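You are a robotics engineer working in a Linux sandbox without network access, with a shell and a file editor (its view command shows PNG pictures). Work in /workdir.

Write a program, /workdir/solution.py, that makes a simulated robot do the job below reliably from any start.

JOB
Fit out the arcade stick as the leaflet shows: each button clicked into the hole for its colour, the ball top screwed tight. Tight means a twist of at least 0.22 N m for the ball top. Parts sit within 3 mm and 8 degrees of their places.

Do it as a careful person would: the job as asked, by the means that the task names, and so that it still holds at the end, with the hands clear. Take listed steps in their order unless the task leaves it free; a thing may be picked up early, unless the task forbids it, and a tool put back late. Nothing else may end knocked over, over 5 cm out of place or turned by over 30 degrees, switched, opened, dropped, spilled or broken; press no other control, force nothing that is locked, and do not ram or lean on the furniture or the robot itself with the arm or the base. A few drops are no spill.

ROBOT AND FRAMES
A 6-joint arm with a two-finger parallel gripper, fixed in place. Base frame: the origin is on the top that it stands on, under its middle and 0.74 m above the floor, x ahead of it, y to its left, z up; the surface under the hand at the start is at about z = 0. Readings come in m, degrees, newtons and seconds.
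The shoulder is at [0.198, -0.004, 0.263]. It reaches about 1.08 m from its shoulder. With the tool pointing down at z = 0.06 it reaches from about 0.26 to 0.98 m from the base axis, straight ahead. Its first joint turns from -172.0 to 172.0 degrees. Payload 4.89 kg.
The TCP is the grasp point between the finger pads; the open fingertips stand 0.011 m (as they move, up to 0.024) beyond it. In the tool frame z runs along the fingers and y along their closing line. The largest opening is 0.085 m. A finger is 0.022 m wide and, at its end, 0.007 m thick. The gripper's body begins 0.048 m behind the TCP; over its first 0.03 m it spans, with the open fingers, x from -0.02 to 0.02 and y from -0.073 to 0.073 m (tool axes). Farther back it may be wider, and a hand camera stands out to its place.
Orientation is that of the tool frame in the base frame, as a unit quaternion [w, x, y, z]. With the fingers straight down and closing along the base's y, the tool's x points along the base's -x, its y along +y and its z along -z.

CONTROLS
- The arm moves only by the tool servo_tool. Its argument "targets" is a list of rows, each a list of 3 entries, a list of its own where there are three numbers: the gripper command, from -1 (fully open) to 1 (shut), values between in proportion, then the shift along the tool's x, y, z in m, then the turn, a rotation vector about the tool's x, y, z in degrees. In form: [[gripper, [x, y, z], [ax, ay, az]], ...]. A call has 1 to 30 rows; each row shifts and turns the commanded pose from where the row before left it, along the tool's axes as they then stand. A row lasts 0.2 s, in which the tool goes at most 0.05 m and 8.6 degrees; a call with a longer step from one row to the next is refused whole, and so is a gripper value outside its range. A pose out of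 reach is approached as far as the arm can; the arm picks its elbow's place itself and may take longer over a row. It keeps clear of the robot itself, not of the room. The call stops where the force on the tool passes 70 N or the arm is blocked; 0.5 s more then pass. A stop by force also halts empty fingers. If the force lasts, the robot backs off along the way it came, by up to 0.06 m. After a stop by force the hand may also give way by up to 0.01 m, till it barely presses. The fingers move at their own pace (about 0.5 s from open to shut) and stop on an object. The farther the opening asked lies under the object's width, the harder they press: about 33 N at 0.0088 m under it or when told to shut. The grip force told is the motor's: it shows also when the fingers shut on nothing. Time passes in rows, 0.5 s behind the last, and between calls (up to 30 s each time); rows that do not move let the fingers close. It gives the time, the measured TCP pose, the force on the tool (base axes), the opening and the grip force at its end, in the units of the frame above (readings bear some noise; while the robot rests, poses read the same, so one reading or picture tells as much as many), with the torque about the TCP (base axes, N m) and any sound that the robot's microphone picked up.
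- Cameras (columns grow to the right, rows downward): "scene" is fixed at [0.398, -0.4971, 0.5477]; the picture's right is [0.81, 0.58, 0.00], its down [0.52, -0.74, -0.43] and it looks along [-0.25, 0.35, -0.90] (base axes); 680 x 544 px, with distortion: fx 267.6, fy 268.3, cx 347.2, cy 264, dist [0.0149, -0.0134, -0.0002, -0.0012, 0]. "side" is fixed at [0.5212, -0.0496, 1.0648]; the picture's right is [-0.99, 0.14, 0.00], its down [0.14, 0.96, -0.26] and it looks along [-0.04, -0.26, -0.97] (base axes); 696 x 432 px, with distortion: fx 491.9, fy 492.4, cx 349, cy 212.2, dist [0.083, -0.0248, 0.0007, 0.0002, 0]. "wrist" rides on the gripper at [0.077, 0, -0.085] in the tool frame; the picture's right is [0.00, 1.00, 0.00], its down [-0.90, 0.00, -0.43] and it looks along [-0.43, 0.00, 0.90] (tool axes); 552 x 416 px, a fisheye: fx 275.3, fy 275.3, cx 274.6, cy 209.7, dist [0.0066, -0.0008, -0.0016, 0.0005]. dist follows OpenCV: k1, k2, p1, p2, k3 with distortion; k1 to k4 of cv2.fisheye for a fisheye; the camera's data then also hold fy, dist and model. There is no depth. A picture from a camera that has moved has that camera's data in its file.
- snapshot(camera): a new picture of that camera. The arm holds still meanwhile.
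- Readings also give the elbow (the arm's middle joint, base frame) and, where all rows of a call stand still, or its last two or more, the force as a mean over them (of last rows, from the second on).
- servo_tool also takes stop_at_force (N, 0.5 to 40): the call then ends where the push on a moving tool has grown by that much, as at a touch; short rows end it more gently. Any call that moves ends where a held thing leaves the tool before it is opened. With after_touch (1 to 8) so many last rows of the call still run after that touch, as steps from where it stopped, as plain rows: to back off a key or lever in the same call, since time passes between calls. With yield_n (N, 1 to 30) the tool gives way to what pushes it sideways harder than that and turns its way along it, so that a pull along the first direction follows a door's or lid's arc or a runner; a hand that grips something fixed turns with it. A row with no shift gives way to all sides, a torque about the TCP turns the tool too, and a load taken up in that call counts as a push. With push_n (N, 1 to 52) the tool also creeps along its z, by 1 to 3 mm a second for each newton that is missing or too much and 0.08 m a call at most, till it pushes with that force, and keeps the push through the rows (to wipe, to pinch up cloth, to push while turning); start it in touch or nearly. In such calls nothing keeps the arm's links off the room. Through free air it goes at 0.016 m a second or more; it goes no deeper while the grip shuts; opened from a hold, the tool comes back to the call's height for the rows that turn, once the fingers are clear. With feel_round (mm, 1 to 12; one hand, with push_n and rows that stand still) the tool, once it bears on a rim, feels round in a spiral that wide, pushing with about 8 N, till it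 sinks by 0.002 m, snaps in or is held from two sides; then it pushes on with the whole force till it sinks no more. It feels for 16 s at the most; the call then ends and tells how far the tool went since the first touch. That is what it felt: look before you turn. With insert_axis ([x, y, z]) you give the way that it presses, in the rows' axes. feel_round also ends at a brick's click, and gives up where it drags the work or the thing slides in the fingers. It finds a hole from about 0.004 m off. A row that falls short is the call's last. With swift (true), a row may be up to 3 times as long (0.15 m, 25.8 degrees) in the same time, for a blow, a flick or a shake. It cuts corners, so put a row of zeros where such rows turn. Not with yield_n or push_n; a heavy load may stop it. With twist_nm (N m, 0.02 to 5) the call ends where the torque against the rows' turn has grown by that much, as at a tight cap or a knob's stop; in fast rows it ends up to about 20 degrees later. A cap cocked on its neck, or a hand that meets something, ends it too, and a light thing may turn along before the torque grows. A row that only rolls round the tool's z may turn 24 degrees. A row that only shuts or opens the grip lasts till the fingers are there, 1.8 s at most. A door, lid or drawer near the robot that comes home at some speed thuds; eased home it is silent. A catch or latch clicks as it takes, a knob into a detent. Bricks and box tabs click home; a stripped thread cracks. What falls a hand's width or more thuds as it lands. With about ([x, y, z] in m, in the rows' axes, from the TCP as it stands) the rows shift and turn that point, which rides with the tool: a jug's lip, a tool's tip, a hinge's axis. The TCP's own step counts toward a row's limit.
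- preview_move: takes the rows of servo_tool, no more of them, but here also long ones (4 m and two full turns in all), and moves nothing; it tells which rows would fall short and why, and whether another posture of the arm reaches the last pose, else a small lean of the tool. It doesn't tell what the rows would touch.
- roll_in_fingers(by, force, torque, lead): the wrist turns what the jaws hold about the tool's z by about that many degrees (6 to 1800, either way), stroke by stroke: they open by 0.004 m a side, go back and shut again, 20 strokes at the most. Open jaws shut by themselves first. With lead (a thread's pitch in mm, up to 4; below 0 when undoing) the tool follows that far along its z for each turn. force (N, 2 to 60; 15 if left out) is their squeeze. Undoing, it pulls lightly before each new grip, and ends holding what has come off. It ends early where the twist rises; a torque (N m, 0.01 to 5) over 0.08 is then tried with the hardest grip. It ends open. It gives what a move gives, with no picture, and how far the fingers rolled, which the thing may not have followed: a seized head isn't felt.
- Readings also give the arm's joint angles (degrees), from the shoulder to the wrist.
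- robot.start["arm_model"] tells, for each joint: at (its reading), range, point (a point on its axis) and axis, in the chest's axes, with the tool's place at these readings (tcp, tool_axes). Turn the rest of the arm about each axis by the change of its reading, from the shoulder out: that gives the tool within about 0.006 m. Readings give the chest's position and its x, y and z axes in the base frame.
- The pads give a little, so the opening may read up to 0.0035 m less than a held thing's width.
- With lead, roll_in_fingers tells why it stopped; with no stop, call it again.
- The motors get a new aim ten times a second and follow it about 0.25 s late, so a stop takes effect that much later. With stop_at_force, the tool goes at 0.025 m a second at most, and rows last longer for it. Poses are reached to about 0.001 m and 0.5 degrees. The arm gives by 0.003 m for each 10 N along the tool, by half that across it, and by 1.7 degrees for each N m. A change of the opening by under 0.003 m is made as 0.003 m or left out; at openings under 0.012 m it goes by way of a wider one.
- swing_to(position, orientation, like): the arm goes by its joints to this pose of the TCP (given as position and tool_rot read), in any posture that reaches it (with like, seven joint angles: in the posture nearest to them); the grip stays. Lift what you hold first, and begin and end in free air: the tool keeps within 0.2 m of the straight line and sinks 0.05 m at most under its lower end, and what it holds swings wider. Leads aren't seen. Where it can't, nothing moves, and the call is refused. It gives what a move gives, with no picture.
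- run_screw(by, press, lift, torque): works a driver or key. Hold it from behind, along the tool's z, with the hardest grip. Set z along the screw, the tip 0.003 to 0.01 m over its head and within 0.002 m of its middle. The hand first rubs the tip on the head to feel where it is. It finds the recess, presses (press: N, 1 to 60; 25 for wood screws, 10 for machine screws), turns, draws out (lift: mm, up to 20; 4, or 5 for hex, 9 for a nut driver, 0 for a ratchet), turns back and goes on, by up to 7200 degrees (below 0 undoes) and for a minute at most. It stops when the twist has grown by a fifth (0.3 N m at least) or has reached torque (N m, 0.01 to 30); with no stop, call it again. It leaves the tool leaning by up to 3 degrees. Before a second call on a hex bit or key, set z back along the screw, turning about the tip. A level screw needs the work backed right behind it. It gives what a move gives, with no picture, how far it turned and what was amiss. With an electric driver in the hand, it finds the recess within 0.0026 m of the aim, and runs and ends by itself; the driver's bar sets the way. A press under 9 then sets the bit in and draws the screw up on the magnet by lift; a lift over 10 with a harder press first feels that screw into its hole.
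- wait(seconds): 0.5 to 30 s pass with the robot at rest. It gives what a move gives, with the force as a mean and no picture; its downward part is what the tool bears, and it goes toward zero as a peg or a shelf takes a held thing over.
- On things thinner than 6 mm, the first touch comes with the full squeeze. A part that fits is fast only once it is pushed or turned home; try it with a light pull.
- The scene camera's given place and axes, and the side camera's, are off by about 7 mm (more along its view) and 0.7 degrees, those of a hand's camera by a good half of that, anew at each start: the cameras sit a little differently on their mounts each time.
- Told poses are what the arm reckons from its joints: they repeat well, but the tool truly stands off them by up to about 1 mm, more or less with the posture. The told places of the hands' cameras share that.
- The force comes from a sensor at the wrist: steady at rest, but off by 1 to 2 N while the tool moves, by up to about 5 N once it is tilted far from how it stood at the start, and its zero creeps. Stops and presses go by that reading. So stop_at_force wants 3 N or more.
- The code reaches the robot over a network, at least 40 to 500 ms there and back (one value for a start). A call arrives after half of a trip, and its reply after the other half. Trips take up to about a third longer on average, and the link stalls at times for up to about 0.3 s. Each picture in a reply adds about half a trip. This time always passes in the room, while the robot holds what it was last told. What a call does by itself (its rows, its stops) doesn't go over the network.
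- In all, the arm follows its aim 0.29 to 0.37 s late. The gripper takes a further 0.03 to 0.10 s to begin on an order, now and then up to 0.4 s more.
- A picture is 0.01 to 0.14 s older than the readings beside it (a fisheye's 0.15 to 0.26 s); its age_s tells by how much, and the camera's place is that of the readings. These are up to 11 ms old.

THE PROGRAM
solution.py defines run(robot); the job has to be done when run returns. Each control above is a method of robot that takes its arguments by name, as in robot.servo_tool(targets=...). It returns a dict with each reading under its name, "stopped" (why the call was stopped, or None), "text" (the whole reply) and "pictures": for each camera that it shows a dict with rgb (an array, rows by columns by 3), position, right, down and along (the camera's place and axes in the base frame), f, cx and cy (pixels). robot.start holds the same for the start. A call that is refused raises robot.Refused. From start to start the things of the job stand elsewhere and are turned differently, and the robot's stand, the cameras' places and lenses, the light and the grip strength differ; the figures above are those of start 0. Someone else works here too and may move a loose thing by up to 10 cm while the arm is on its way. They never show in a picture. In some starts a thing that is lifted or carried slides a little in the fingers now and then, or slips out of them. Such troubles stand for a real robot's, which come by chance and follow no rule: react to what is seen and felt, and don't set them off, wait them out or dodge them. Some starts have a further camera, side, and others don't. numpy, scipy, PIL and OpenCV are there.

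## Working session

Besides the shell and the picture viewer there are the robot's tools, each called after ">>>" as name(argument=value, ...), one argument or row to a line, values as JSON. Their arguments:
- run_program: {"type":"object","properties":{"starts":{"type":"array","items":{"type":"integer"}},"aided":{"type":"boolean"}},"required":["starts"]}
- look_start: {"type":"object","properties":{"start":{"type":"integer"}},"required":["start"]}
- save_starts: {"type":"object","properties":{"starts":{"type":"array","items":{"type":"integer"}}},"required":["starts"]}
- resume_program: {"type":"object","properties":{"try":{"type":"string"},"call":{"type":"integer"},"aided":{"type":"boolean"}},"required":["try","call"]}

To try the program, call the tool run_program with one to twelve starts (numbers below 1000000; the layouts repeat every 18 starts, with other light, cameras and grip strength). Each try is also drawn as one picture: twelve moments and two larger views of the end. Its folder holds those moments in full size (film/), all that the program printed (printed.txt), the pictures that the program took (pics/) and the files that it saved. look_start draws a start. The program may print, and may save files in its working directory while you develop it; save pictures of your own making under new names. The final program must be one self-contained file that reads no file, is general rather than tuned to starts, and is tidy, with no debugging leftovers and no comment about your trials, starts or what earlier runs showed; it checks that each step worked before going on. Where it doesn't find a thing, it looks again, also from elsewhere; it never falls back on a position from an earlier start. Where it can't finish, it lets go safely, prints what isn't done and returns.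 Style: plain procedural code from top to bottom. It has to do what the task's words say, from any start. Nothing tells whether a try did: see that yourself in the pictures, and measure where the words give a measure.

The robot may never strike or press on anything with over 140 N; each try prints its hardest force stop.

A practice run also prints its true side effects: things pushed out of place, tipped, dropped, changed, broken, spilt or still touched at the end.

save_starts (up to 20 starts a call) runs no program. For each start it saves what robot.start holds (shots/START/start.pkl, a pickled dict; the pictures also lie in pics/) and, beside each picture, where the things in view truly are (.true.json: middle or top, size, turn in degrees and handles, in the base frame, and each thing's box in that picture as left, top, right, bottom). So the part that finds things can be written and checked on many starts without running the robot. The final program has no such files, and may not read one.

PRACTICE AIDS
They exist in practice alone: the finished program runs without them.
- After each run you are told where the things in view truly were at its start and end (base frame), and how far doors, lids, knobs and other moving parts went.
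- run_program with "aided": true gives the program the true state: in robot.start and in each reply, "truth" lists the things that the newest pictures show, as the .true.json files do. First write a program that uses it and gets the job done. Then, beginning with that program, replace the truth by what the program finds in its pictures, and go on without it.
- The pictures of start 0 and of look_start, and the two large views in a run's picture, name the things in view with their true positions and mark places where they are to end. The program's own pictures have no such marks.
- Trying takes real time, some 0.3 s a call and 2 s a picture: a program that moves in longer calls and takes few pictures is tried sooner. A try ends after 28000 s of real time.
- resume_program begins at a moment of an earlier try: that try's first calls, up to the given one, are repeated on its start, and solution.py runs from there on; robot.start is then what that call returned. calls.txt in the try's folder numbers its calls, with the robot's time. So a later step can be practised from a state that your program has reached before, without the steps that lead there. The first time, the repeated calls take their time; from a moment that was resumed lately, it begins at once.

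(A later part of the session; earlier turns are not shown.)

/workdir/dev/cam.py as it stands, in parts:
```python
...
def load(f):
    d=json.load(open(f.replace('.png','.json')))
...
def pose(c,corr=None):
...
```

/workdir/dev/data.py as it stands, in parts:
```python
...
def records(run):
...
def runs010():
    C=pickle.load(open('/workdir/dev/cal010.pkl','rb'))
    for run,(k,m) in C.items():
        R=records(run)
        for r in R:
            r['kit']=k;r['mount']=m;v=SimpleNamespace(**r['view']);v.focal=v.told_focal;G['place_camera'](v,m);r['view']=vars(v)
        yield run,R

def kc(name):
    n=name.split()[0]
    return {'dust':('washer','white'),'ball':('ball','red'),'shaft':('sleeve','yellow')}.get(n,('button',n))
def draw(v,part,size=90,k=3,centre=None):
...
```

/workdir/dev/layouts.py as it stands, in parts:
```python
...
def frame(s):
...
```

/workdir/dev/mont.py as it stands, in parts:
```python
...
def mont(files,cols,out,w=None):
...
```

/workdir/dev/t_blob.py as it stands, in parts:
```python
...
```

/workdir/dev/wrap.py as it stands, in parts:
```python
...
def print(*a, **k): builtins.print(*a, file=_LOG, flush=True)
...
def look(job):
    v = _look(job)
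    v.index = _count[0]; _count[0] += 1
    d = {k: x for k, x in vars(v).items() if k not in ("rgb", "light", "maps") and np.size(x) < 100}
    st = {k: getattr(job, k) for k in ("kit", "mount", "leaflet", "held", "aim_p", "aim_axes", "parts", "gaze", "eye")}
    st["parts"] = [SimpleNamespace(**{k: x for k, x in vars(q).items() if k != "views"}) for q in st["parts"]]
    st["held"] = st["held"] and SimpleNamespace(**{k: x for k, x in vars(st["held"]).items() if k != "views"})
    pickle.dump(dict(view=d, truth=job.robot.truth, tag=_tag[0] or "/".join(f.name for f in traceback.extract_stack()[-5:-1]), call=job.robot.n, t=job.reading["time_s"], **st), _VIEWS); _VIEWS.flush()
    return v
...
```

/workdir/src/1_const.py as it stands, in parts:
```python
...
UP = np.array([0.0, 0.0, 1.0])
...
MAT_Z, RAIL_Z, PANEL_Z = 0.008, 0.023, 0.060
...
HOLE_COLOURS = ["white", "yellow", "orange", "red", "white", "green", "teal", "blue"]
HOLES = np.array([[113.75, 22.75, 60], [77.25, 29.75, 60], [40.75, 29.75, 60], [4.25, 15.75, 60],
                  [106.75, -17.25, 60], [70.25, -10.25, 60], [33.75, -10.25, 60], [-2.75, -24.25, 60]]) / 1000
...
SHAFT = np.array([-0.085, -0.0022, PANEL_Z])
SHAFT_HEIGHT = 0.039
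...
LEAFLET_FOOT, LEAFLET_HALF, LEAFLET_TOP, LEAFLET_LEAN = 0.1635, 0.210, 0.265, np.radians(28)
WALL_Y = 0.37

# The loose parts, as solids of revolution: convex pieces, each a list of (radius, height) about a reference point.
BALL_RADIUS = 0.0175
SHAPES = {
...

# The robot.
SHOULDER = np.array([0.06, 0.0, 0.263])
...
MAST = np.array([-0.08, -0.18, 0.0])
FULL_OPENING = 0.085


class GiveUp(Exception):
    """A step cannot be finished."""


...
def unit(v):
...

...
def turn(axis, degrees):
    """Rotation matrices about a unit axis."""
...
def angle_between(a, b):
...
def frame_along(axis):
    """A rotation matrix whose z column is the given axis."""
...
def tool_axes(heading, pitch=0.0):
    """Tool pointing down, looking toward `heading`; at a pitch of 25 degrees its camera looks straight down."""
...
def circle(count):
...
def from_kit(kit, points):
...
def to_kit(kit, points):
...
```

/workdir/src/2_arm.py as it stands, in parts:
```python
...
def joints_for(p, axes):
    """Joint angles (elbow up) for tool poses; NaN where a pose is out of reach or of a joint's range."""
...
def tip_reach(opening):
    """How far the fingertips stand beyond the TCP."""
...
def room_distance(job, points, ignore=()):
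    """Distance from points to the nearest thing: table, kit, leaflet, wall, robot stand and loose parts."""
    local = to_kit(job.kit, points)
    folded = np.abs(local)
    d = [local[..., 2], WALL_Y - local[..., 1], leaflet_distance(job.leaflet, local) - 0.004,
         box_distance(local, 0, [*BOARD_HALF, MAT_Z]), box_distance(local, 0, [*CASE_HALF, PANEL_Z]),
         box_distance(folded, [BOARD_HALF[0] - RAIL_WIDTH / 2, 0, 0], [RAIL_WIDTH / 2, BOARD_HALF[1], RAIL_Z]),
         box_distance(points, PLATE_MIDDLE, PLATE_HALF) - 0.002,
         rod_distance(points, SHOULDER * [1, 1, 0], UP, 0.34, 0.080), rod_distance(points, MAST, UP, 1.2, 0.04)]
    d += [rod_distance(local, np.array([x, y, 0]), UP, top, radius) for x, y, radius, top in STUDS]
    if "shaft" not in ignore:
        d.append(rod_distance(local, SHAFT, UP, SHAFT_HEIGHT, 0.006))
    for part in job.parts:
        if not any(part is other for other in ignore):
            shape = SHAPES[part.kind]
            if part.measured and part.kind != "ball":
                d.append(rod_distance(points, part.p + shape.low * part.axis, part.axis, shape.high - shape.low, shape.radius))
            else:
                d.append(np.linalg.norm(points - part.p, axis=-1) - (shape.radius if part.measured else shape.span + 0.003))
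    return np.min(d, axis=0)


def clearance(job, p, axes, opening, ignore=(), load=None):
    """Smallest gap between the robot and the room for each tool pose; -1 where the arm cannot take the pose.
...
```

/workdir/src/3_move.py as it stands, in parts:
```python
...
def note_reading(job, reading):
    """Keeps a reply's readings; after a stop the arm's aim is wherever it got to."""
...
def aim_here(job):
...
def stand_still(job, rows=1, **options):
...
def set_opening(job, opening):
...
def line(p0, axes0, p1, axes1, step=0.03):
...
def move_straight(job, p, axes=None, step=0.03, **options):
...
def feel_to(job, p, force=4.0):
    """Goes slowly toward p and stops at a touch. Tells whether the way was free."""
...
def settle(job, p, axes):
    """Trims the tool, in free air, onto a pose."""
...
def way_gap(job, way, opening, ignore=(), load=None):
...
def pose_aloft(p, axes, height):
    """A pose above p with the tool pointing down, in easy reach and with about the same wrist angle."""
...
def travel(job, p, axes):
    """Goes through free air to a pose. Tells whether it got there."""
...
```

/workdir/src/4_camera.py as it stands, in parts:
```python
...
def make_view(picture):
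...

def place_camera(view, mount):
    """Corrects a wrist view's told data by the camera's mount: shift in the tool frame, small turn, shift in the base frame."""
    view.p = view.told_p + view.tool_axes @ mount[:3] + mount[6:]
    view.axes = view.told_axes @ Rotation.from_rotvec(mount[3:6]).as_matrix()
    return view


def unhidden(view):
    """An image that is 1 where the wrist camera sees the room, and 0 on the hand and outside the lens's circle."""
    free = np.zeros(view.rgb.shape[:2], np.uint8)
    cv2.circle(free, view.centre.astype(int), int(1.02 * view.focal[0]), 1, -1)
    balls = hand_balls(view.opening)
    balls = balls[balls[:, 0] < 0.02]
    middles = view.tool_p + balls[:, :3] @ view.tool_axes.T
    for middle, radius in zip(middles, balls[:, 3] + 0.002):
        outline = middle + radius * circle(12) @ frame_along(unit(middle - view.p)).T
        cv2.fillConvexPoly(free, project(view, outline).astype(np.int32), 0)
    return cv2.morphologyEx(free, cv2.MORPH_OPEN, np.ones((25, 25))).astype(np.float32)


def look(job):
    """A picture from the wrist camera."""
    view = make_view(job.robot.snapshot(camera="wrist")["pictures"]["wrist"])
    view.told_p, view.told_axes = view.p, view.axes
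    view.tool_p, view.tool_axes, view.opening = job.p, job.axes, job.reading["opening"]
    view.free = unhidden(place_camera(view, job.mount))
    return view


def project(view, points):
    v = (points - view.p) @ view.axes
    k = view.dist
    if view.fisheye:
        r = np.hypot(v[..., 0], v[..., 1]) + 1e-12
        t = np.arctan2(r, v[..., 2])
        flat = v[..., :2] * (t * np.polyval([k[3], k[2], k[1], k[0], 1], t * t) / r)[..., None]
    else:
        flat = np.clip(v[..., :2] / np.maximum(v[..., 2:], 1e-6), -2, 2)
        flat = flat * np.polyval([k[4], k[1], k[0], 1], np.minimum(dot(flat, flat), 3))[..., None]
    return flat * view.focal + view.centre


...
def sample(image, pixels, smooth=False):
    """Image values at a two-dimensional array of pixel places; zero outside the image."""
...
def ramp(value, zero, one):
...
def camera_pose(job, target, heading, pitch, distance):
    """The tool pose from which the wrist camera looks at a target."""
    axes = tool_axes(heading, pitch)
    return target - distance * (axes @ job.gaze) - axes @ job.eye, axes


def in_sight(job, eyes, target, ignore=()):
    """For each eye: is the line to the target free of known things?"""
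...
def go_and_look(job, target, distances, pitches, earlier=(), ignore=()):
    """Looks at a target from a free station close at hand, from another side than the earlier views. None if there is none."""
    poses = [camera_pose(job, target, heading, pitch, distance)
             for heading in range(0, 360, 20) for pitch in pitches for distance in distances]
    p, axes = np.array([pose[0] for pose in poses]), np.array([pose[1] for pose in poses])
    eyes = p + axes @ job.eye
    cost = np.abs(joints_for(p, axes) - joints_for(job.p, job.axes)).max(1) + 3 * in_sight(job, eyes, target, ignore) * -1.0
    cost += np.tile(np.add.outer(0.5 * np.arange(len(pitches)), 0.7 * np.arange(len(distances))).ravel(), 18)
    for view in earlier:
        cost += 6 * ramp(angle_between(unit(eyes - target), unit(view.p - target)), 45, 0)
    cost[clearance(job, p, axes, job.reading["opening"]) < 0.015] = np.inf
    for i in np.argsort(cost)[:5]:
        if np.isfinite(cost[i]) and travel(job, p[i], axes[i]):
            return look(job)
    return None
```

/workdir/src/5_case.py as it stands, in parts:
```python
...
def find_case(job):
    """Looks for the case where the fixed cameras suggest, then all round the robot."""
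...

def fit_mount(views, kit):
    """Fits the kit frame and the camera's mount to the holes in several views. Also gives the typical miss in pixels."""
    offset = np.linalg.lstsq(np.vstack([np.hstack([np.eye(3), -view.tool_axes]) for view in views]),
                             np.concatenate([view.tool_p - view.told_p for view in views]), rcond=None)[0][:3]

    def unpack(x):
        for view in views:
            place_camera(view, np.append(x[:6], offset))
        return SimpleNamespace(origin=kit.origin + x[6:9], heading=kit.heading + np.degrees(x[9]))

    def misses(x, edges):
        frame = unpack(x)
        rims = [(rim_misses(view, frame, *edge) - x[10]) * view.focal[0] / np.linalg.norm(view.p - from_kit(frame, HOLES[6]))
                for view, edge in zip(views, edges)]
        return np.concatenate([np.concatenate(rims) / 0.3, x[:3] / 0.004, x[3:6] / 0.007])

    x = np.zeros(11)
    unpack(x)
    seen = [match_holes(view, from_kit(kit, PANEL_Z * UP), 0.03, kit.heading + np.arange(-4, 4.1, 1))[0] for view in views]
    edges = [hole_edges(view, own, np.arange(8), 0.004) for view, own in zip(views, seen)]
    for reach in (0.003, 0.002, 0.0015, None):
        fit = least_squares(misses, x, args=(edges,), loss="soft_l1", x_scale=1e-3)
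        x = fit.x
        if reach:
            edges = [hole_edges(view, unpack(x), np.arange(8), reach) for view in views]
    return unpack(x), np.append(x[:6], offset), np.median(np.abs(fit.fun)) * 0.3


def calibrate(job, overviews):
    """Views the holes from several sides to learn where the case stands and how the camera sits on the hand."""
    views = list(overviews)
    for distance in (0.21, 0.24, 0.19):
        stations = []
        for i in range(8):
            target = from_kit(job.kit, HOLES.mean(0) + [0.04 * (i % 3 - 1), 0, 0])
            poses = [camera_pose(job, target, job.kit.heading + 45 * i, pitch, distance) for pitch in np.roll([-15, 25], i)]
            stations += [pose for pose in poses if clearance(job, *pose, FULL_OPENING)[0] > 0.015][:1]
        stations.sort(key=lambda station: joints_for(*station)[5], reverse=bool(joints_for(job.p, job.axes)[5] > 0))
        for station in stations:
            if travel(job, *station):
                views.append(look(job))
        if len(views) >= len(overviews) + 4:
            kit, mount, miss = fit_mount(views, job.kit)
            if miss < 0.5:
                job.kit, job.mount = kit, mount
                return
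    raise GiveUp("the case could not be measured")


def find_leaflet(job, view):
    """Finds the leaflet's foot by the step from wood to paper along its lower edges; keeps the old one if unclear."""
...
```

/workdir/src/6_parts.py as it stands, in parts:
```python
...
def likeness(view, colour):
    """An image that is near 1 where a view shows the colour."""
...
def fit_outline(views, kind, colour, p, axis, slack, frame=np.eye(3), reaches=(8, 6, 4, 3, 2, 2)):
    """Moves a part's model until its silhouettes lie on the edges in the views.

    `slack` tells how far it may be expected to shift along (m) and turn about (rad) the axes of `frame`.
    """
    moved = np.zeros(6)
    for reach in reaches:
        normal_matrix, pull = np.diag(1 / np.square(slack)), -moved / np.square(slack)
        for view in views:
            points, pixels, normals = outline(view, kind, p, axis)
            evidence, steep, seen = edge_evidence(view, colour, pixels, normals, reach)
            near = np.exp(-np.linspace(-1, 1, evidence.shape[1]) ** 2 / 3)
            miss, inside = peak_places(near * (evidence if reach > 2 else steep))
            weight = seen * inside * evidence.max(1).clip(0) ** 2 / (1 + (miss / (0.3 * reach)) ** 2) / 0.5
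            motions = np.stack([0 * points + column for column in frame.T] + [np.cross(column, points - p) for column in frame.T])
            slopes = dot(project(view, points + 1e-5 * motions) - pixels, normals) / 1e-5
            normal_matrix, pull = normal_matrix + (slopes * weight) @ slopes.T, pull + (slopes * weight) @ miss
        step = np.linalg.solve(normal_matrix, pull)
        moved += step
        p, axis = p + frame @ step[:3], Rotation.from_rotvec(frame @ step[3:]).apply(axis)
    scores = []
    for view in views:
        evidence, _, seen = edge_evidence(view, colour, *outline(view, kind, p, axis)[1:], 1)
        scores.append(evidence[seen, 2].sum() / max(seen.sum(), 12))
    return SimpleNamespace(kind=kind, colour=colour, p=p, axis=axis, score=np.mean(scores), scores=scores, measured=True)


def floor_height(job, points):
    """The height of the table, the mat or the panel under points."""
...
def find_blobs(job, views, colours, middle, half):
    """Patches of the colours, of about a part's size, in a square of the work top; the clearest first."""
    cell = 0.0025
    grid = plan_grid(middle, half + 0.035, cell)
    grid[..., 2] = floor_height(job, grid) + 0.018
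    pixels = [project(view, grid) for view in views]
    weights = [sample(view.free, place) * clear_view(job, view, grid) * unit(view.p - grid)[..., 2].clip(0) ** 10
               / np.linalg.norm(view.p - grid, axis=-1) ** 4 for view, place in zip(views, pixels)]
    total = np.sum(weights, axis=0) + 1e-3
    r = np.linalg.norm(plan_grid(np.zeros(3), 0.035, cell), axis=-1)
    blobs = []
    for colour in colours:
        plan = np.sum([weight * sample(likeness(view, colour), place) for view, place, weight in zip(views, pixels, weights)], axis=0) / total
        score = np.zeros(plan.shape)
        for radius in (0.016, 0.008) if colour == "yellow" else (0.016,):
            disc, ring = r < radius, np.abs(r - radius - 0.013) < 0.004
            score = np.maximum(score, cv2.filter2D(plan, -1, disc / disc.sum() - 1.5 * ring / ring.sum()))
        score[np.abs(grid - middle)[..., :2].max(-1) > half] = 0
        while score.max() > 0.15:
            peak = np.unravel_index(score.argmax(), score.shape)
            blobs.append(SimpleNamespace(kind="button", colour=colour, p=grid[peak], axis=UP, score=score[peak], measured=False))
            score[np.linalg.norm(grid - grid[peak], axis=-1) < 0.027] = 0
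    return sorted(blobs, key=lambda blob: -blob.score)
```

View /workdir/dev/a.png

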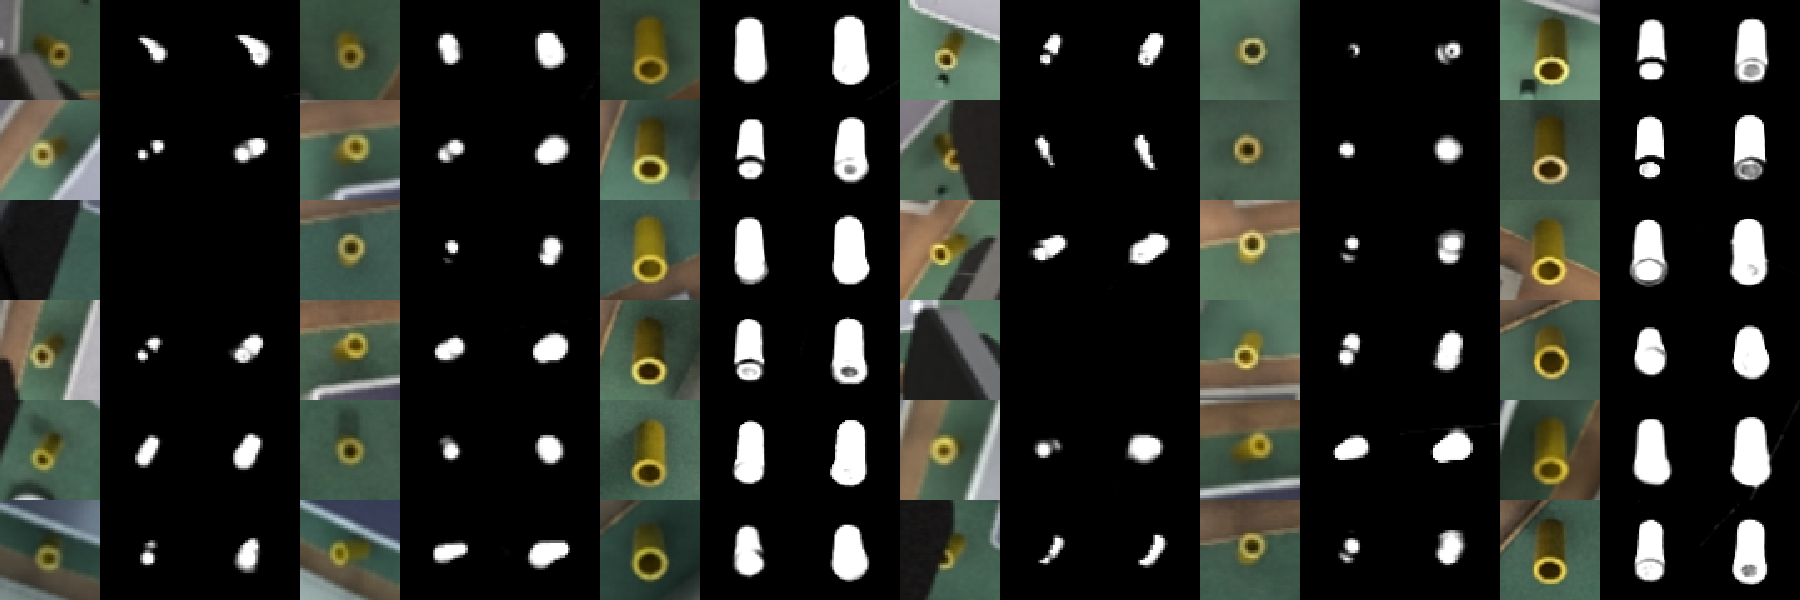

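```bash
cd /workdir && python3 - <<'E'
s=open('src/1_const.py').read()
old=s[s.index('# The loose parts, as'):s.index('# The robot.')]
new='''# What goes where, in the leaflet's order: kind, colour, and the place of the part's reference point once it is fitted.
STEPS = [("button", colour, hole + 0.002 * UP) for colour, hole in zip(HOLE_COLOURS, HOLES)]
STEPS += [("sleeve", "brass", SHAFT + 0.0145 * UP), ("washer", "white", SHAFT + 0.002 * UP), ("ball", "red", SHAFT + 0.044 * UP)]
TIGHT = 0.22

# The parts are solids of revolution, from `low` to `high` about a reference point and within `span` of it.
# `pieces` are their convex pieces as (radius, height) lists. The pads close on the axis at the height `grip`,
# which then lies one of `depths` behind the fingertips. A grasp may lean by `lean` degrees to fit the part at once.
BALL_RADIUS = 0.0175
SHAPES = {
    "button": SimpleNamespace(radius=0.0165, low=-0.024, high=0.007, span=0.027, grip=0.0, depths=(0.005, 0.0015), lean=20, pieces=[
        [(0.0120, -0.0239), (0.0146, -0.0206), (0.0147, -0.0010)],
        [(0.0165, -0.0010), (0.0165, 0.0011), (0.0155, 0.0021)],
        [(0.0122, 0.0020), (0.0122, 0.0051), (0.0095, 0.0067), (0.0040, 0.0071)]]),
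    "sleeve": SimpleNamespace(radius=0.007, low=-0.0145, high=0.0145, span=0.016, grip=0.007, depths=(0.006, 0.003), lean=0, pieces=[
        [(0.0064, -0.0146), (0.0064, 0.0146)]]),
    "washer": SimpleNamespace(radius=0.019, low=-0.002, high=0.0, span=0.019, grip=-0.001, depths=(0.004, 0.0003), lean=20, pieces=[
        [(0.019, -0.0002), (0.019, 0.0)]]),
    "ball": SimpleNamespace(radius=BALL_RADIUS, low=-0.0152, high=BALL_RADIUS, span=BALL_RADIUS, grip=0.0, depths=(0.009, 0.005), lean=0, pieces=[
        [(BALL_RADIUS * np.cos(a), BALL_RADIUS * np.sin(a)) for a in np.radians(np.arange(-85, 90, 10))]]),
}
# Hue, its spread and the least saturation of each colour but white.
HUES = {"red": (1, 14, 0.55), "orange": (25, 12, 0.62), "yellow": (50, 14, 0.58), "brass": (56, 15, 0.43),
        "green": (119, 20, 0.40), "teal": (178, 18, 0.50), "blue": (224, 20, 0.48)}

'''
s=s.replace(old,new)
s=s.replace('''class GiveUp(Exception):
    """A step cannot be finished."""
''','''class Setback(Exception):
    """Something did not go as planned; the step may be begun again."""
''')
open('src/1_const.py','w').write(s)

s=open('src/2_arm.py').read()
s=s.replace("shape.radius if part.measured else shape.span + 0.003","shape.radius if part.measured else shape.radius + 0.008")
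open('src/2_arm.py','w').write(s)

s=open('src/4_camera.py').read()
old=s[s.index('def place_camera'):s.index('def unhidden')]
new='''def place_camera(view, mount):
    """Corrects a wrist view's told place and axes by what is known of the camera's mount."""
    view.p = view.told_p + mount.offset + view.tool_axes @ mount.shift
    view.axes = view.told_axes @ Rotation.from_rotvec(mount.spin).as_matrix()
    return view


'''
s=s.replace(old,new)
old=s[s.index('def look('):s.index('def project')]
new='''def look(job):
    """A picture from the wrist camera. The camera's told place also gives the steadiest reading of the tool's place."""
    view = make_view(job.robot.snapshot(camera="wrist")["pictures"]["wrist"])
    view.told_p, view.told_axes = view.p, view.axes
    view.tool_p, view.tool_axes, view.opening = job.p, job.axes, job.reading["opening"]
    view.free = unhidden(place_camera(view, job.mount))
    job.p = view.told_p + job.mount.offset - job.axes @ job.mount.eye
    return view


'''
s=s.replace(old,new).replace("job.eye","job.mount.eye").replace("job.gaze","job.mount.gaze")
s=s.replace("+ 3 * in_sight(job, eyes, target, ignore) * -1.0","- 3.0 * in_sight(job, eyes, target, ignore)")
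s=s.replace("unit(view.p - target)), 45, 0)","unit(view.p - target)), 55, 0)")
open('src/4_camera.py','w').write(s)

s=open('src/5_case.py').read()
s=s.replace("GiveUp","Setback").replace("def fit_mount(views, kit):","def fit_mount(views, kit, gaze):")
old=s[s.index('    offset = np.linalg.lstsq'):s.index('    def misses')]
new='''    offset, eye = np.split(np.linalg.lstsq(np.vstack([np.hstack([np.eye(3), -view.tool_axes]) for view in views]),
                                           np.concatenate([view.tool_p - view.told_p for view in views]), rcond=None)[0], 2)
    mount = SimpleNamespace(eye=eye, gaze=gaze, offset=offset)

    def unpack(x):
        mount.shift, mount.spin = x[:3], x[3:6]
        for view in views:
            place_camera(view, mount)
        return SimpleNamespace(origin=kit.origin + x[6:9], heading=kit.heading + np.degrees(x[9]))

'''
s=s.replace(old,new).replace("return unpack(x), np.append(x[:6], offset),","return unpack(x), mount,").replace("fit_mount(views, job.kit)","fit_mount(views, job.kit, job.mount.gaze)")
open('src/5_case.py','w').write(s)

s=open('src/6_parts.py').read()
s=s.replace('''        score = np.zeros(plan.shape)
        for radius in (0.016, 0.008) if colour == "yellow" else (0.016,):
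            disc, ring = r < radius, np.abs(r - radius - 0.013) < 0.004
            score = np.maximum(score, cv2.filter2D(plan, -1, disc / disc.sum() - 1.5 * ring / ring.sum()))
''','''        kind = "sleeve" if colour == "brass" else "button"
        disc, ring = r < SHAPES[kind].radius, np.abs(r / SHAPES[kind].radius - 1.8) < 0.25
        score = cv2.filter2D(plan, -1, disc / disc.sum() - 1.5 * ring / ring.sum())
''').replace('''SimpleNamespace(kind="button", colour=colour, p=grid[peak], axis=UP, score=score[peak], measured=False))''','''SimpleNamespace(kind=kind, colour=colour, p=grid[peak], axis=UP, score=score[peak], measured=False, fitted=False))''')
s=s.replace("scores=scores, measured=True)","least=min(scores))")
s+='''

def overview(job, stations):
    """Pictures from high above places on the work top, given in the kit frame."""
    set_opening(job, FULL_OPENING)
    views = [go_and_look(job, from_kit(job.kit, [x, y, 0]), (0.42, 0.36, 0.30), (20, 10, 35, 50)) for x, y in stations]
    return [view for view in views if view is not None]


def list_parts(job, views, spare=0):
    """Lists the loose parts anew from overviews: for each colour, the clearest patches, as many as are still wanted."""
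    parts = [part for part in job.parts if part.fitted]
    wanted = [colour for _, colour, _ in STEPS[len(parts):]]
    wanted += spare * wanted[:1]
    for blob in find_blobs(job, views, set(wanted), job.kit.origin, 0.65 if spare else 0.50):
        if blob.colour in wanted and all(np.linalg.norm(blob.p - part.p) > 0.022 for part in parts):
            wanted.remove(blob.colour)
            parts.append(blob)
    job.parts = parts


def best_fits(views, colour, middle):
    """Fits of each kind of part with this colour, in each way it may rest, to a patch; the best first."""
    fits = []
    for kind in {kind for kind, own, _ in STEPS if own == colour}:
        shape = SHAPES[kind]
        axes = {"button": [UP, -UP, *circle(8)], "sleeve": [UP, *circle(12)[:6]], "washer": [UP], "ball": []}[kind]
        for axis, give in [(UP, 1e-5)] + [(axis, 0.5) for axis in axes]:
            fit = fit_outline(views, kind, colour, middle - (shape.low + shape.high) / 2 * axis, axis, [0.01] * 3 + [give] * 3,
                              reaches=(12, 9, 6, 4, 3, 2, 2))
            if kind in ("sleeve", "washer") and fit.axis[2] < 0:
                fit.axis = -fit.axis
            if give < 0.1 or angle_between(fit.axis, UP) > 7:
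                fit.score += 0.03 * (give < 0.1)
                fits.append(fit)
    return sorted(fits, key=lambda fit: -fit.score)


def bore_direction(views, centre):
    """The direction of the ball's threaded hole, seen as a dark spot, and how clear the spot is."""
    count = 3000
    z, a = np.linspace(-1, 1, count), np.arange(count) * np.pi * (3 - np.sqrt(5))
    directions = np.column_stack([np.sqrt(1 - z * z) * np.cos(a), np.sqrt(1 - z * z) * np.sin(a), z])
    pattern = np.vstack([0.0015 * circle(6), 0.0055 * circle(12)]) - SHAPES["ball"].low * UP
    points = centre + np.array([pattern @ frame_along(direction).T for direction in directions])
    contrast, weight = np.zeros(count), np.zeros(count)
    for view in views:
        pixels = project(view, points)
        red = np.log(sample(view.rgb[..., 0], pixels) + 0.03)
        facing = ramp(directions @ unit(view.p - centre), 0.35, 0.6) * sample(view.free, pixels).min(1)
        contrast += facing * (np.percentile(red[:, 6:], 20, axis=1) - red[:, :6].mean(1))
        weight += facing
    contrast /= np.maximum(weight, 0.7)
    return directions[contrast.argmax()], contrast.max()


def measure(job, part):
    """Looks at a part from two or more sides to learn its kind, place and axis. Tells whether it is there."""
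    set_opening(job, FULL_OPENING)
    views, best = [], None
    for _ in range(4):
        view = go_and_look(job, part.p, (0.19, 0.23, 0.28), (-10, 5, 25, 45), views, (part,))
        blobs = [] if view is None else find_blobs(job, [view], [part.colour], part.p, 0.03)
        if not blobs:
            break
        views.append(view)
        if len(views) == 1:
            part.p, part.measured = blobs[0].p, False
            continue
        fits = best_fits(views, part.colour, find_blobs(job, views, [part.colour], part.p, 0.03)[0].p)
        best = fits[0]
        rivals = [fit.score for fit in fits if fit.kind != best.kind or angle_between(fit.axis, best.axis) > 25]
        sure = best.least > 0.55 and best.score > max(rivals, default=0) + 0.06
        if best.kind == "ball" and abs(best.p[2] + SHAPES["ball"].low - floor_height(job, best.p)) > 0.0011:
            bore, clearness = bore_direction(views, best.p)
            best.axis = -bore if clearness > 0.3 else unit((best.p - SHOULDER) * [-1, -1, 0])
            sure = sure and clearness > 0.3 and len(views) > 2
        if sure or best.score < 0.35:
            break
    print("measure", part.colour, len(views), best and (best, [round(fit.score, 2) for fit in fits]))  # DEV
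    if best is None or best.score < 0.55 or best.least < 0.35:
        return False
    part.kind, part.p, part.axis, part.measured = best.kind, best.p, best.axis, True
    return True


def find_part(job, kind, colour):
    """A loose part of this kind and colour, freshly measured. Searches ever more widely."""
    searches = [[], NEAR_STATIONS, NEAR_STATIONS + FAR_STATIONS]
    for spare, stations in zip((0, 1, 3), searches):
        if stations:
            list_parts(job, overview(job, stations), spare)
        candidates = [part for part in job.parts if part.colour == colour and not part.fitted
                      and (part.kind == kind or not part.measured)]
        side = 1 if kind == "button" else -1
        candidates.sort(key=lambda part: (not part.measured, part.score < 0.6, side * to_kit(job.kit, part.p)[0] < -0.16 * (side > 0)))
        for part in candidates:
            if not measure(job, part):
                job.parts = [other for other in job.parts if other is not part]
                if not stations:
                    break
            elif part.kind == kind:
                return part
    raise Setback(f"no {colour} {kind} was found")
'''
open('src/6_parts.py','w').write(s)
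s=open('src/1_const.py').read()
s=s.replace("WALL_Y = 0.37\n","""WALL_Y = 0.37
NEAR_STATIONS = [(0.27, 0.03), (0.0, 0.03), (-0.25, 0.03)]
FAR_STATIONS = [(-0.42, 0.15), (-0.35, -0.20), (0.0, -0.22), (0.35, -0.20), (0.48, 0.0), (0.35, 0.22), (0.1, 0.12), (-0.1, 0.12)]
""")
open('src/1_const.py','w').write(s)
E
cat > src/7_hand.py <<'E'
# ---------------------------------------------------------------- taking and setting down

def open_width(kind):
    return 2 * SHAPES[kind].radius + 0.011


def hold_poses(kind, p, frames, lean, depth, aside):
    """Tool poses that hold a part at p; `frames` have the part's axis as z and the fingers' closing line as y."""
    shape = SHAPES[kind]
    axes = frames @ tool_axes(0, lean)
    return p + shape.grip * frames[..., 2] - axes @ [aside, 0, tip_reach(2 * shape.radius) - depth], axes


def stroke_gap(job, kind, p, axes, ignore):
    """Clearance of the fingers, open and closed on a part, at tool poses, and of the open hand on its way there."""
    gaps = [clearance(job, p, axes, 2 * SHAPES[kind].radius, ignore)]
    gaps += [clearance(job, p - back * axes[..., 2], axes, open_width(kind), ignore) for back in (0, 0.015, 0.03, STAND_OFF)]
    return np.min(gaps, axis=0)


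def tightness(gap):
    """A cost that grows as a clearance shrinks."""
    return np.where(gap > 0.0004, 60 * ramp(gap, 0.003, 0) + 25 * ramp(gap, 0.008, 0), np.inf)


def resting_places(job, part, tilt):
    """Free places on the panel or the mat for a part with this tilt, as (reference point, cost)."""
    shape = SHAPES[part.kind]
    height = {0: -shape.low}.get(tilt, shape.radius)
    on_panel = [(x, y) for x in (-0.12, -0.05) for y in (-0.06, 0.06)] + [(0.03, -0.075), (0.10, -0.07)]
    on_mat = [(s * x, y) for s in (-1, 1) for x in (0.21, 0.25, 0.29) for y in (-0.09, -0.045, 0, 0.045, 0.09)]
    spots = from_kit(job.kit, np.column_stack([on_panel + on_mat, np.zeros(len(on_panel + on_mat))]))
    spots[:, 2] = floor_height(job, spots)
    rings = spots[:, None] + np.vstack([r * circle(12) for r in (0, 0.012, 0.024, 0.036)]) + 0.008 * UP
    free = room_distance(job, rings, (part,)).min(1) > 0.0065
    rolls = tilt > 0
    places = [(spot + height * UP, 10.0 * ((i < len(on_panel)) == rolls) + 10 * np.linalg.norm(spot - part.p))
              for i, spot in enumerate(spots) if free[i]]
    return sorted(places, key=lambda place: place[1])[:6]


def plan_release(job, part, hold, places, tilt, wrist):
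    """The best tool pose to hold the part at one of the places, tilted so, as (cost, p, axes)."""
    frames = turn(UP, np.arange(0, 360, 15)) @ turn([0, 1, 0], np.copysign(tilt, hold[0]))
    best = (np.inf, None, None)
    for place, cost in places:
        p, axes = hold_poses(part.kind, place, frames, *hold)
        q = joints_for(p, axes)
        cost = cost + tightness(stroke_gap(job, part.kind, p, axes, (part, "shaft") if tilt == 0 and len(places) == 1 else (part,)))
        cost += 0.01 * angle_between(axes[..., 2], -UP) ** 2 + np.nan_to_num(2 * np.abs(q[:, 5] - wrist) + 20 * np.abs(np.cos(q[:, 4])))
        if cost.min() < best[0]:
            best = (cost.min(), p[cost.argmin()], axes[cost.argmin()])
    return best


def release_point(kind, seat):
    """Where a part's reference point is when the hand lets go of it at its seat."""
    return seat + {"button": 0.013, "sleeve": 0.001, "washer": 0.005, "ball": 0.0}[kind] * UP


def plan_move(job, part, seat):
    """How to take a part: so that it can go to its seat at once, else so that it can be set down more handily."""
    shape = SHAPES[part.kind]
    frames = frame_along(part.axis) @ turn(UP, np.arange(0, 360, 10))
    if part.axis[2] < 0.99:
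        level = unit(np.cross(UP, part.axis + 1e-6))
        frames = np.column_stack([np.cross(level, part.axis), level, part.axis]) @ turn(UP, np.arange(0, 360, 10))
    lying = {"button": 84, "sleeve": 90, "washer": 0, "ball": 45}[part.kind]
    wrist = joints_for(job.p, job.axes)[5]
    options = []
    for lean in [0, *np.outer([10, 20, 30, 42, 54, 66, 78, 90, 105, 120, 135], [1, -1]).ravel()]:
        for depth, aside, extra in [(shape.depths[0], 0, 0), (shape.depths[1], 0, 30), (0.003, -np.sign(lean) * 0.006, 50)]:
            p, axes = hold_poses(part.kind, part.p, frames, lean, depth, aside)
            tool_tilt = angle_between(axes[..., 2], -UP)
            p, axes, tool_tilt = p[tool_tilt < 68], axes[tool_tilt < 68], tool_tilt[tool_tilt < 68]
            if len(p):
                cost = tightness(stroke_gap(job, part.kind, p, axes, (part,))) + extra + 0.01 * tool_tilt ** 2 + 0.5 * abs(lean)
                cost += np.nan_to_num(2 * np.abs(joints_for(p, axes)[:, 5] - wrist)) + 40 * np.abs(axes[:, 2, 1])
                options.append((cost.min(), (lean, depth, aside), p[cost.argmin()], axes[cost.argmin()]))
    best = SimpleNamespace(cost=np.inf)
    for cost, hold, p, axes in sorted(options, key=lambda option: option[0]):
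        goals = [(0, [(release_point(part.kind, seat), 0)], 0)] if abs(hold[0]) <= shape.lean else []
        goals += [(60, None, 0), (200, None, lying)]
        for extra, places, tilt in goals:
            if cost + extra < best.cost:
                more, end_p, end_axes = plan_release(job, part, hold, places or resting_places(job, part, tilt), tilt, joints_for(p, axes)[5])
                if cost + extra + more < best.cost:
                    best = SimpleNamespace(cost=cost + extra + more, hold=hold, p=p, axes=axes, direct=places is not None,
                                           end_p=end_p, end_axes=end_axes)
    print("plan", part.kind, part.colour, best)  # DEV
    return best if np.isfinite(best.cost) else None


def holding(job):
    """Do the fingers stand at about the width of the held part?"""
    return -0.0045 < job.reading["opening"] - 2 * SHAPES[job.held.kind].radius < 0.003


def others_in_place(job, view, part):
    """Does a view show the part's loose neighbours where they are thought to be?"""
    for other in job.parts:
        near = other is not part and not other.fitted and np.linalg.norm(other.p - part.p) < 0.16 and other.score > 0.4
        if near and in_sight(job, view.p[None], other.p, (other,))[0]:
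            pixels = project(view, other.p + np.vstack([r * circle(8) for r in (0.003, 0.008, 0.014)]))[None]
            if sample(view.free, pixels).min() > 0.5 and sample(likeness(view, other.colour), pixels).mean() < 0.05:
                return False
    return True


def take(job, part, plan):
    """Takes hold of a part and lifts it."""
    set_opening(job, open_width(part.kind))
    if not travel(job, plan.p - STAND_OFF * plan.axes[:, 2], plan.axes):
        raise Setback("the way to the part was not free")
    view = look(job)
    seen = fit_outline([view], part.kind, part.colour, part.p, part.axis, [0.01, 0.01, 1e-4, 1e-5, 1e-5, 1e-5], reaches=(5, 3, 2, 2))
    print("before grasp", seen.p - part.p, seen.score)  # DEV
    if seen.score < 0.45 or np.linalg.norm(seen.p - part.p) > 0.003:
        raise Setback("the part has moved")
    if not others_in_place(job, view, part):
        list_parts(job, overview(job, NEAR_STATIONS))
        raise Setback("another part has moved")
    goal, part.p = plan.p + seen.p - part.p, seen.p
    aim_here(job)
    move_straight(job, goal - 0.034 * plan.axes[:, 2], plan.axes)
    if not feel_to(job, goal):
        raise Setback("the fingers met something")
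    settle(job, goal, plan.axes)
    job.held = part
    part.offset, part.held_axis = (part.p - job.p) @ job.axes * [1, 0, 1], unit(part.axis @ job.axes * [1, 0, 1])
    set_opening(job, 2 * SHAPES[part.kind].radius - 0.010)
    stand_still(job, 2)
    if not holding(job):
        raise Setback("the grip is not on the part")
    check_hold(job)
    rises = [0.05 * UP, -0.05 * plan.axes[:, 2]]
    rise = max(rises, key=lambda r: min(0.004, way_gap(job, line(goal, plan.axes, goal + r, plan.axes, 0.01)[2:], job.reading["opening"], (part,)).min()))
    if not move_straight(job, job.aim_p + rise, step=0.015) or not holding(job):
        raise Setback("the part was lost in lifting")


def check_hold(job):
    """Sees how the held part sits in the fingers."""
    part = job.held
    view = look(job)
    seen = fit_outline([view], part.kind, part.colour, job.p + job.axes @ part.offset, job.axes @ part.held_axis,
                       [0.003, 0.001, 0.003, 0.01, 0.1, 0.01] if part.kind != "ball" else [0.003, 0.001, 0.003, 1e-5, 1e-5, 1e-5], job.axes)
    print("in hand", part.kind, ((seen.p - job.p) @ job.axes - part.offset) * 1e3, seen.axis @ job.axes - part.held_axis, round(seen.score, 2))  # DEV


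def carry(job, p, axes):
    """Carries the held part to a tool pose."""
    if not travel(job, p, axes) or not holding(job):
        raise Setback("the part did not get there")


def let_go(job):
    """Opens the fingers and draws them back along the tool."""
    part = job.held
    part.p, part.axis, job.held = job.p + job.axes @ part.offset, job.axes @ part.held_axis, None
    set_opening(job, 2 * SHAPES[part.kind].radius + 0.007)
    stand_still(job)
    move_straight(job, job.aim_p - STAND_OFF * job.aim_axes[:, 2], step=0.015)


def set_down(job, p, axes):
    """Lowers the held part until it rests, and lets go."""
    carry(job, p + 0.03 * UP, axes)
    check_hold(job)
    aim_here(job)
    move_straight(job, p + 0.012 * UP, axes)
    feel_to(job, p - 0.004 * UP, 3.0)
    let_go(job)
E
cat > src/8_fit.py <<'E'
# ---------------------------------------------------------------- fitting the parts

def held_point(job):
    return job.p + job.axes @ job.held.offset


def line_up(job, point, axes):
    """Brings the held part's reference point, in free air, exactly to a point."""
    for _ in range(3):
        aim_here(job)
        move_straight(job, point - axes @ job.held.offset, axes, step=0.015)
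        look(job)
        print("line up", (held_point(job) - point) * 1e3, angle_between(job.axes[:, 2], axes[:, 2]))  # DEV
        if np.linalg.norm((held_point(job) - point)[:2]) < 0.0003:
            break
    aim_here(job)


def lower_onto(job, plan, entry, goal):
    """Carries the held part over its seat and lowers it, feeling for the way if it catches. Heights are the reference point's."""
    carry(job, plan.end_p + (entry + 0.025 - goal[2]) * UP, plan.end_axes)
    check_hold(job)
    line_up(job, np.array([*goal[:2], entry + 0.004]), plan.end_axes)
    for _ in range(3):
        feel_to(job, job.aim_p + (goal[2] - held_point(job)[2]) * UP, 5.0)
        print("lowered", (held_point(job) - goal) * 1e3, job.stopped, job.reading["force"])  # DEV
        if not holding(job):
            raise Setback("the part was lost")
        if held_point(job)[2] < goal[2] + 0.002:
            return
        stand_still(job, 2, push_n=6, feel_round=3, insert_axis=(-UP @ job.axes).tolist())
        aim_here(job)
    raise Setback("the part did not go home")


def check_seat(job, part, seat):
    """Looks whether a part sits at its seat."""
    set_opening(job, FULL_OPENING)
    view = look(job)
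    seen = fit_outline([view], part.kind, part.colour, seat, UP, [0.002, 0.002, 1e-4, 1e-5, 1e-5, 1e-5], reaches=(4, 3, 2))
    print("seat", part.kind, part.colour, (seen.p - seat) * 1e3, seen.score)  # DEV
    part.p, part.axis = seat, UP


def fit_button(job, part, plan, seat):
    job.heard = ""
    lower_onto(job, plan, seat[2] - 0.002 - SHAPES["button"].low, release_point("button", seat))
    let_go(job)
    check_seat(job, part, seat)
    set_opening(job, 0)
    axes = tool_axes(np.degrees(np.arctan2(-job.axes[0, 1], job.axes[1, 1])))
    top = seat + (SHAPES["button"].high + tip_reach(0)) * UP
    aim_here(job)
    move_straight(job, top + 0.016 * UP, axes)
    feel_to(job, top - 0.004 * UP)
    print("touch", (job.p - top) * 1e3)  # DEV
    for force in (20, 28, 36):
        feel_to(job, job.aim_p - 0.018 * UP, force)
        print("press", force, (job.p - top) * 1e3, job.heard)  # DEV
        if "snap" in job.heard:
            break
    move_straight(job, top + 0.04 * UP)
    if "snap" not in job.heard:
        raise Setback("the button did not click")


def fit_over_shaft(job, part, plan, seat):
    lower_onto(job, plan, job.kit.origin[2] + PANEL_Z + SHAFT_HEIGHT - SHAPES[part.kind].low, release_point(part.kind, seat))
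    let_go(job)
    check_seat(job, part, seat)


def fit_ball(job, part, plan, seat):
    entry = job.kit.origin[2] + PANEL_Z + SHAFT_HEIGHT - SHAPES["ball"].low
    lower_onto(job, plan, entry, np.array([*seat[:2], entry - 0.003]))
    feel_to(job, job.aim_p - 0.006 * UP, 4.0)
    print("ball down", (held_point(job) - seat) * 1e3)  # DEV
    for _ in range(8):
        note_reading(job, job.robot.roll_in_fingers(by=720, force=20, torque=0.3, lead=1.0))
        print("rolled", (held_point(job) - seat) * 1e3, angle_between(job.axes[:, 2], -UP), job.reading["text"])  # DEV
        job.grip = 1 - 2 * job.reading["opening"] / FULL_OPENING
        aim_here(job)
        if "twist" in job.reading["text"]:
            break
        axes = tool_axes(np.degrees(np.arctan2(-job.axes[0, 1], job.axes[1, 1])))
        settle(job, np.array([*seat[:2], held_point(job)[2]]) - axes @ part.offset, axes)
    job.held = None
    move_straight(job, job.aim_p + STAND_OFF * UP, step=0.015)
    check_seat(job, part, seat)


def do_step(job, kind, colour, seat):
    """Finds the part for a step, stands it up or moves it into the open if need be, and fits it."""
    for _ in range(5):
        part = find_part(job, kind, colour)
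        plan = plan_move(job, part, seat)
        if plan is None:
            raise Setback("no way was found to take the part")
        take(job, part, plan)
        if plan.direct:
            {"button": fit_button, "sleeve": fit_over_shaft, "washer": fit_over_shaft, "ball": fit_ball}[kind](job, part, plan, seat)
            part.fitted = True
            return
        set_down(job, plan.end_p, plan.end_axes)
    raise Setback("the part could not be stood up")


def recover(job):
    """Gets the hand into free air and empty."""
    aim_here(job)
    if job.held is not None and holding(job):
        part = job.held
        move_straight(job, job.p + 0.04 * UP, step=0.015)
        lean = np.degrees(np.arctan2(part.held_axis[0], -part.held_axis[2]))
        _, p, axes = plan_release(job, part, (lean, SHAPES[part.kind].depths[0], 0), resting_places(job, part, 0), 0, joints_for(job.p, job.axes)[5])
        set_down(job, p, axes)
    else:
        job.held = None
        set_opening(job, max(job.reading["opening"], 0.045))
        move_straight(job, job.aim_p - 0.04 * job.aim_axes[:, 2], step=0.015)


def start_job(robot):
    job = SimpleNamespace(robot=robot, heard="", grip=-1.0, held=None, parts=[], kit=None,
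                          leaflet=SimpleNamespace(origin=np.array([0, LEAFLET_FOOT, 0]), heading=0.0, half=LEAFLET_HALF + 0.1))
    note_reading(job, robot.start)
    aim_here(job)
    wrist = robot.start["pictures"]["wrist"]
    job.mount = SimpleNamespace(eye=(np.array(wrist["position"]) - job.p) @ job.axes, gaze=np.array(wrist["along"]) @ job.axes,
                                offset=np.zeros(3), shift=np.zeros(3), spin=np.zeros(3))
    return job


def run(robot):
    job = start_job(robot)
    job.kit = find_case(job)
    views = overview(job, NEAR_STATIONS)
    find_leaflet(job, views[len(views) // 2])
    calibrate(job, views)
    list_parts(job, views)
    print(job.kit, job.mount, job.leaflet, *job.parts, sep="\n")  # DEV
    for kind, colour, seat in STEPS:
        for _ in range(6):
            try:
                print("\n==", kind, colour, job.reading["time_s"])  # DEV
                do_step(job, kind, colour, from_kit(job.kit, seat))
                break
            except Setback as setback:
                print(f"SETBACK {colour} {kind}: {setback}", job.stopped)
                recover(job)
        else:
            return
    travel(job, *pose_aloft(job.p, job.axes, 0.3))
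E
sed -i 's/^FULL_OPENING = 0.085/FULL_OPENING = 0.085\nSTAND_OFF = 0.05/' src/1_const.py
sed -i 's/("kit", "mount", "leaflet", "held", "aim_p", "aim_axes", "parts", "gaze", "eye")/("kit", "mount", "leaflet", "held", "aim_p", "aim_axes", "parts")/' dev/wrap.py
python3 - <<'E'
s=open('/workdir/dev/data.py').read()
s=s.replace("        R=records(run)\n        for r in R:\n            r['kit']=k;","        R=records(run);m=SimpleNamespace(shift=m[:3],spin=m[3:6],offset=m[6:],eye=R[0]['eye'],gaze=R[0]['gaze'])\n        for r in R:\n            r['kit']=k;")
s=s.replace("{'dust':('washer','white'),'ball':('ball','red'),'shaft':('sleeve','yellow')}","{'dust':('washer','white'),'ball':('ball','red'),'shaft':('sleeve','brass')}")
open('/workdir/dev/data.py','w').write(s)
E
cd dev; cat > t_meas.py <<'E'
from data import *
from mont import mont
import time
globals().update(G)
S=pickle.load(open('set010.pkl','rb'));t0=time.time();ims=[];rows=[]
for s in S:
    kind,colour=kc(s['name']);t=s['truth'];V=[view(r) for r in s['recs']];r=s['recs'][0]
    job=SimpleNamespace(kit=r['kit'],leaflet=r['leaflet']);c=np.array(t['centre'])
    B=[find_blobs(job,v,[colour],c,0.03) for v in([V[0]],[V[1]],V)]
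    if not all(B): print('no blob',s['run'][-2:],s['name'],[len(b) for b in B]);continue
    fits=best_fits(V,colour,B[2][0].p);b=fits[0]
    rival=max([f.score for f in fits if f.kind!=b.kind or angle_between(f.axis,b.axis)>25],default=0)
    sh=SHAPES[kind];err=(b.p+(sh.low+sh.high)/2*b.axis-c)*1e3;tilt=angle_between(b.axis,UP)
    if kind=='ball':
        d,cl=bore_direction(V,b.p);print('   ball',s['run'][-2:],round((b.p[2]+sh.low-floor_height(job,b.p))*1e3,2),angle_between(-d,UP).round(),round(cl,2))
    rows.append([b.score,b.least,b.score-rival,min(x[0].score for x in B)])
    if b.kind!=kind or abs(err).max()>1.5 or abs(tilt-t['tilt'])>3 or b.least<0.6 or b.score-rival<0.06:
        print(s['run'][-2:],s['name'],b.kind,err.round(1),round(tilt),t['tilt'],np.round(rows[-1],2));ims+=[draw(v,b) for v in V]
print(time.time()-t0,np.percentile(rows,[0,5,50],axis=0))
mont(ims,6,'a.png')
E
python3 t_meas.py; sed -i 's/\[.white.,\*HUES\],job.kit.origin,0.55/["white",*HUES],job.kit.origin,0.5/' t_blob.py; python3 t_blob.py | sed 's/np.float64//g' | grep -o "sha [^ ]*\|('brass[^]]*" | tr '\n' ' '
```

```text
19 dust washer button [-1.5  6.1 -5.2] 127 0 [0.75 0.73 0.02 0.83]
   ball 19 0.22 0.0 0.0
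19 green arcade button button [ 0.3 -0.2 -0.1] 87 84 [0.87 0.82 0.08 0.9 ]
19 orange arcade button button [-0.4  0.3  0.4] 0 0 [0.76 0.68 0.05 0.92]
   ball 20 0.82 0.0 0.0
20 dust washer washer [-0.3  0.5  0.1] 0 0 [0.62 0.53 0.12 0.83]
21 dust washer button [ 0.3 -5.6 -5.5] 128 0 [0.7  0.64 0.1  0.86]
   ball 21 0.31 0.0 0.0
21 white arcade button button [-0.   0.9 -0.6] 83 84 [0.68 0.64 0.04 0.82]
21 yellow arcade button button [0.2 0.2 0.5] 0 0 [0.78 0.73 0.05 0.89]
   ball 22 0.6 0.0 0.0
22 orange arcade button button [-0.1 -1.  -0.1] 0 0 [0.63 0.57 0.05 0.83]
24 dust washer washer [ 0.1  0.8 -0.2] 0 0 [0.8  0.74 0.01 0.84]
   ball 24 1.35 147.0 0.41
24 ball top ball [0.1 0.5 0.3] 0 144 [1.07 1.03 0.24 0.94]
24 yellow arcade button button [-0.   0.1 -0.9] 84 84 [0.84 0.82 0.05 0.94]
25 dust washer button [ 0.3 -6.6 -4.8] 128 0 [0.64 0.61 0.02 0.77]
   ball 25 0.76 0.0 0.0
26 dust washer button [ 1.1 -6.3 -5.3] 124 0 [0.63 0.6  0.03 0.82]
   ball 26 0.35 0.0 0.0
26 white arcade button button [ 0.3 -0.7  0.1] 0 0 [0.65 0.56 0.07 0.93]
26 orange arcade button button [-0.6 -2.1  2.5] 12 0 [0.88 0.87 0.11 0.55]
29 dust washer washer [ 0.4 -0.4 -0.5] 0 0 [0.71 0.68 0.03 0.83]
   ball 29 0.13 0.0 0.0
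29 white arcade button button [ 0.3 -0.5 -0.5] 84 84 [0.86 0.72 0.05 0.71]
30 dust washer button [ 1.5 -6.8 -4.7] 127 0 [0.8  0.76 0.07 0.84]
   ball 30 0.74 0.0 0.0
31 dust washer button [ 0.5 -5.9 -6.8] 128 0 [0.7  0.68 0.12 0.87]
   ball 31 0.03 0.0 0.0
   ball 33 0.68 0.0 0.0
33 white arcade button button [ 0.2  0.9 -0.9] 87 84 [0.85 0.79 0.09 0.93]
   ball 34 0.34 81.0 0.0
34.53155446052551 [[0.6235 0.529  0.0093 0.4457]
 [0.6993 0.6406 0.0514 0.5312]
 [0.9204 0.8628 0.1495 0.8929]]
sha 0.82/0 sha 0.53/0 sha 0.87/1 sha 0.84/1 sha 0.80/1 sha 0.80/1 ('brass', (0.38), [0.17, -0.14 sha 0.85/1 sha 0.77/0 sha 0.94/2 sha 0.84/4 sha 0.79/1 sha 0.88/0 
```

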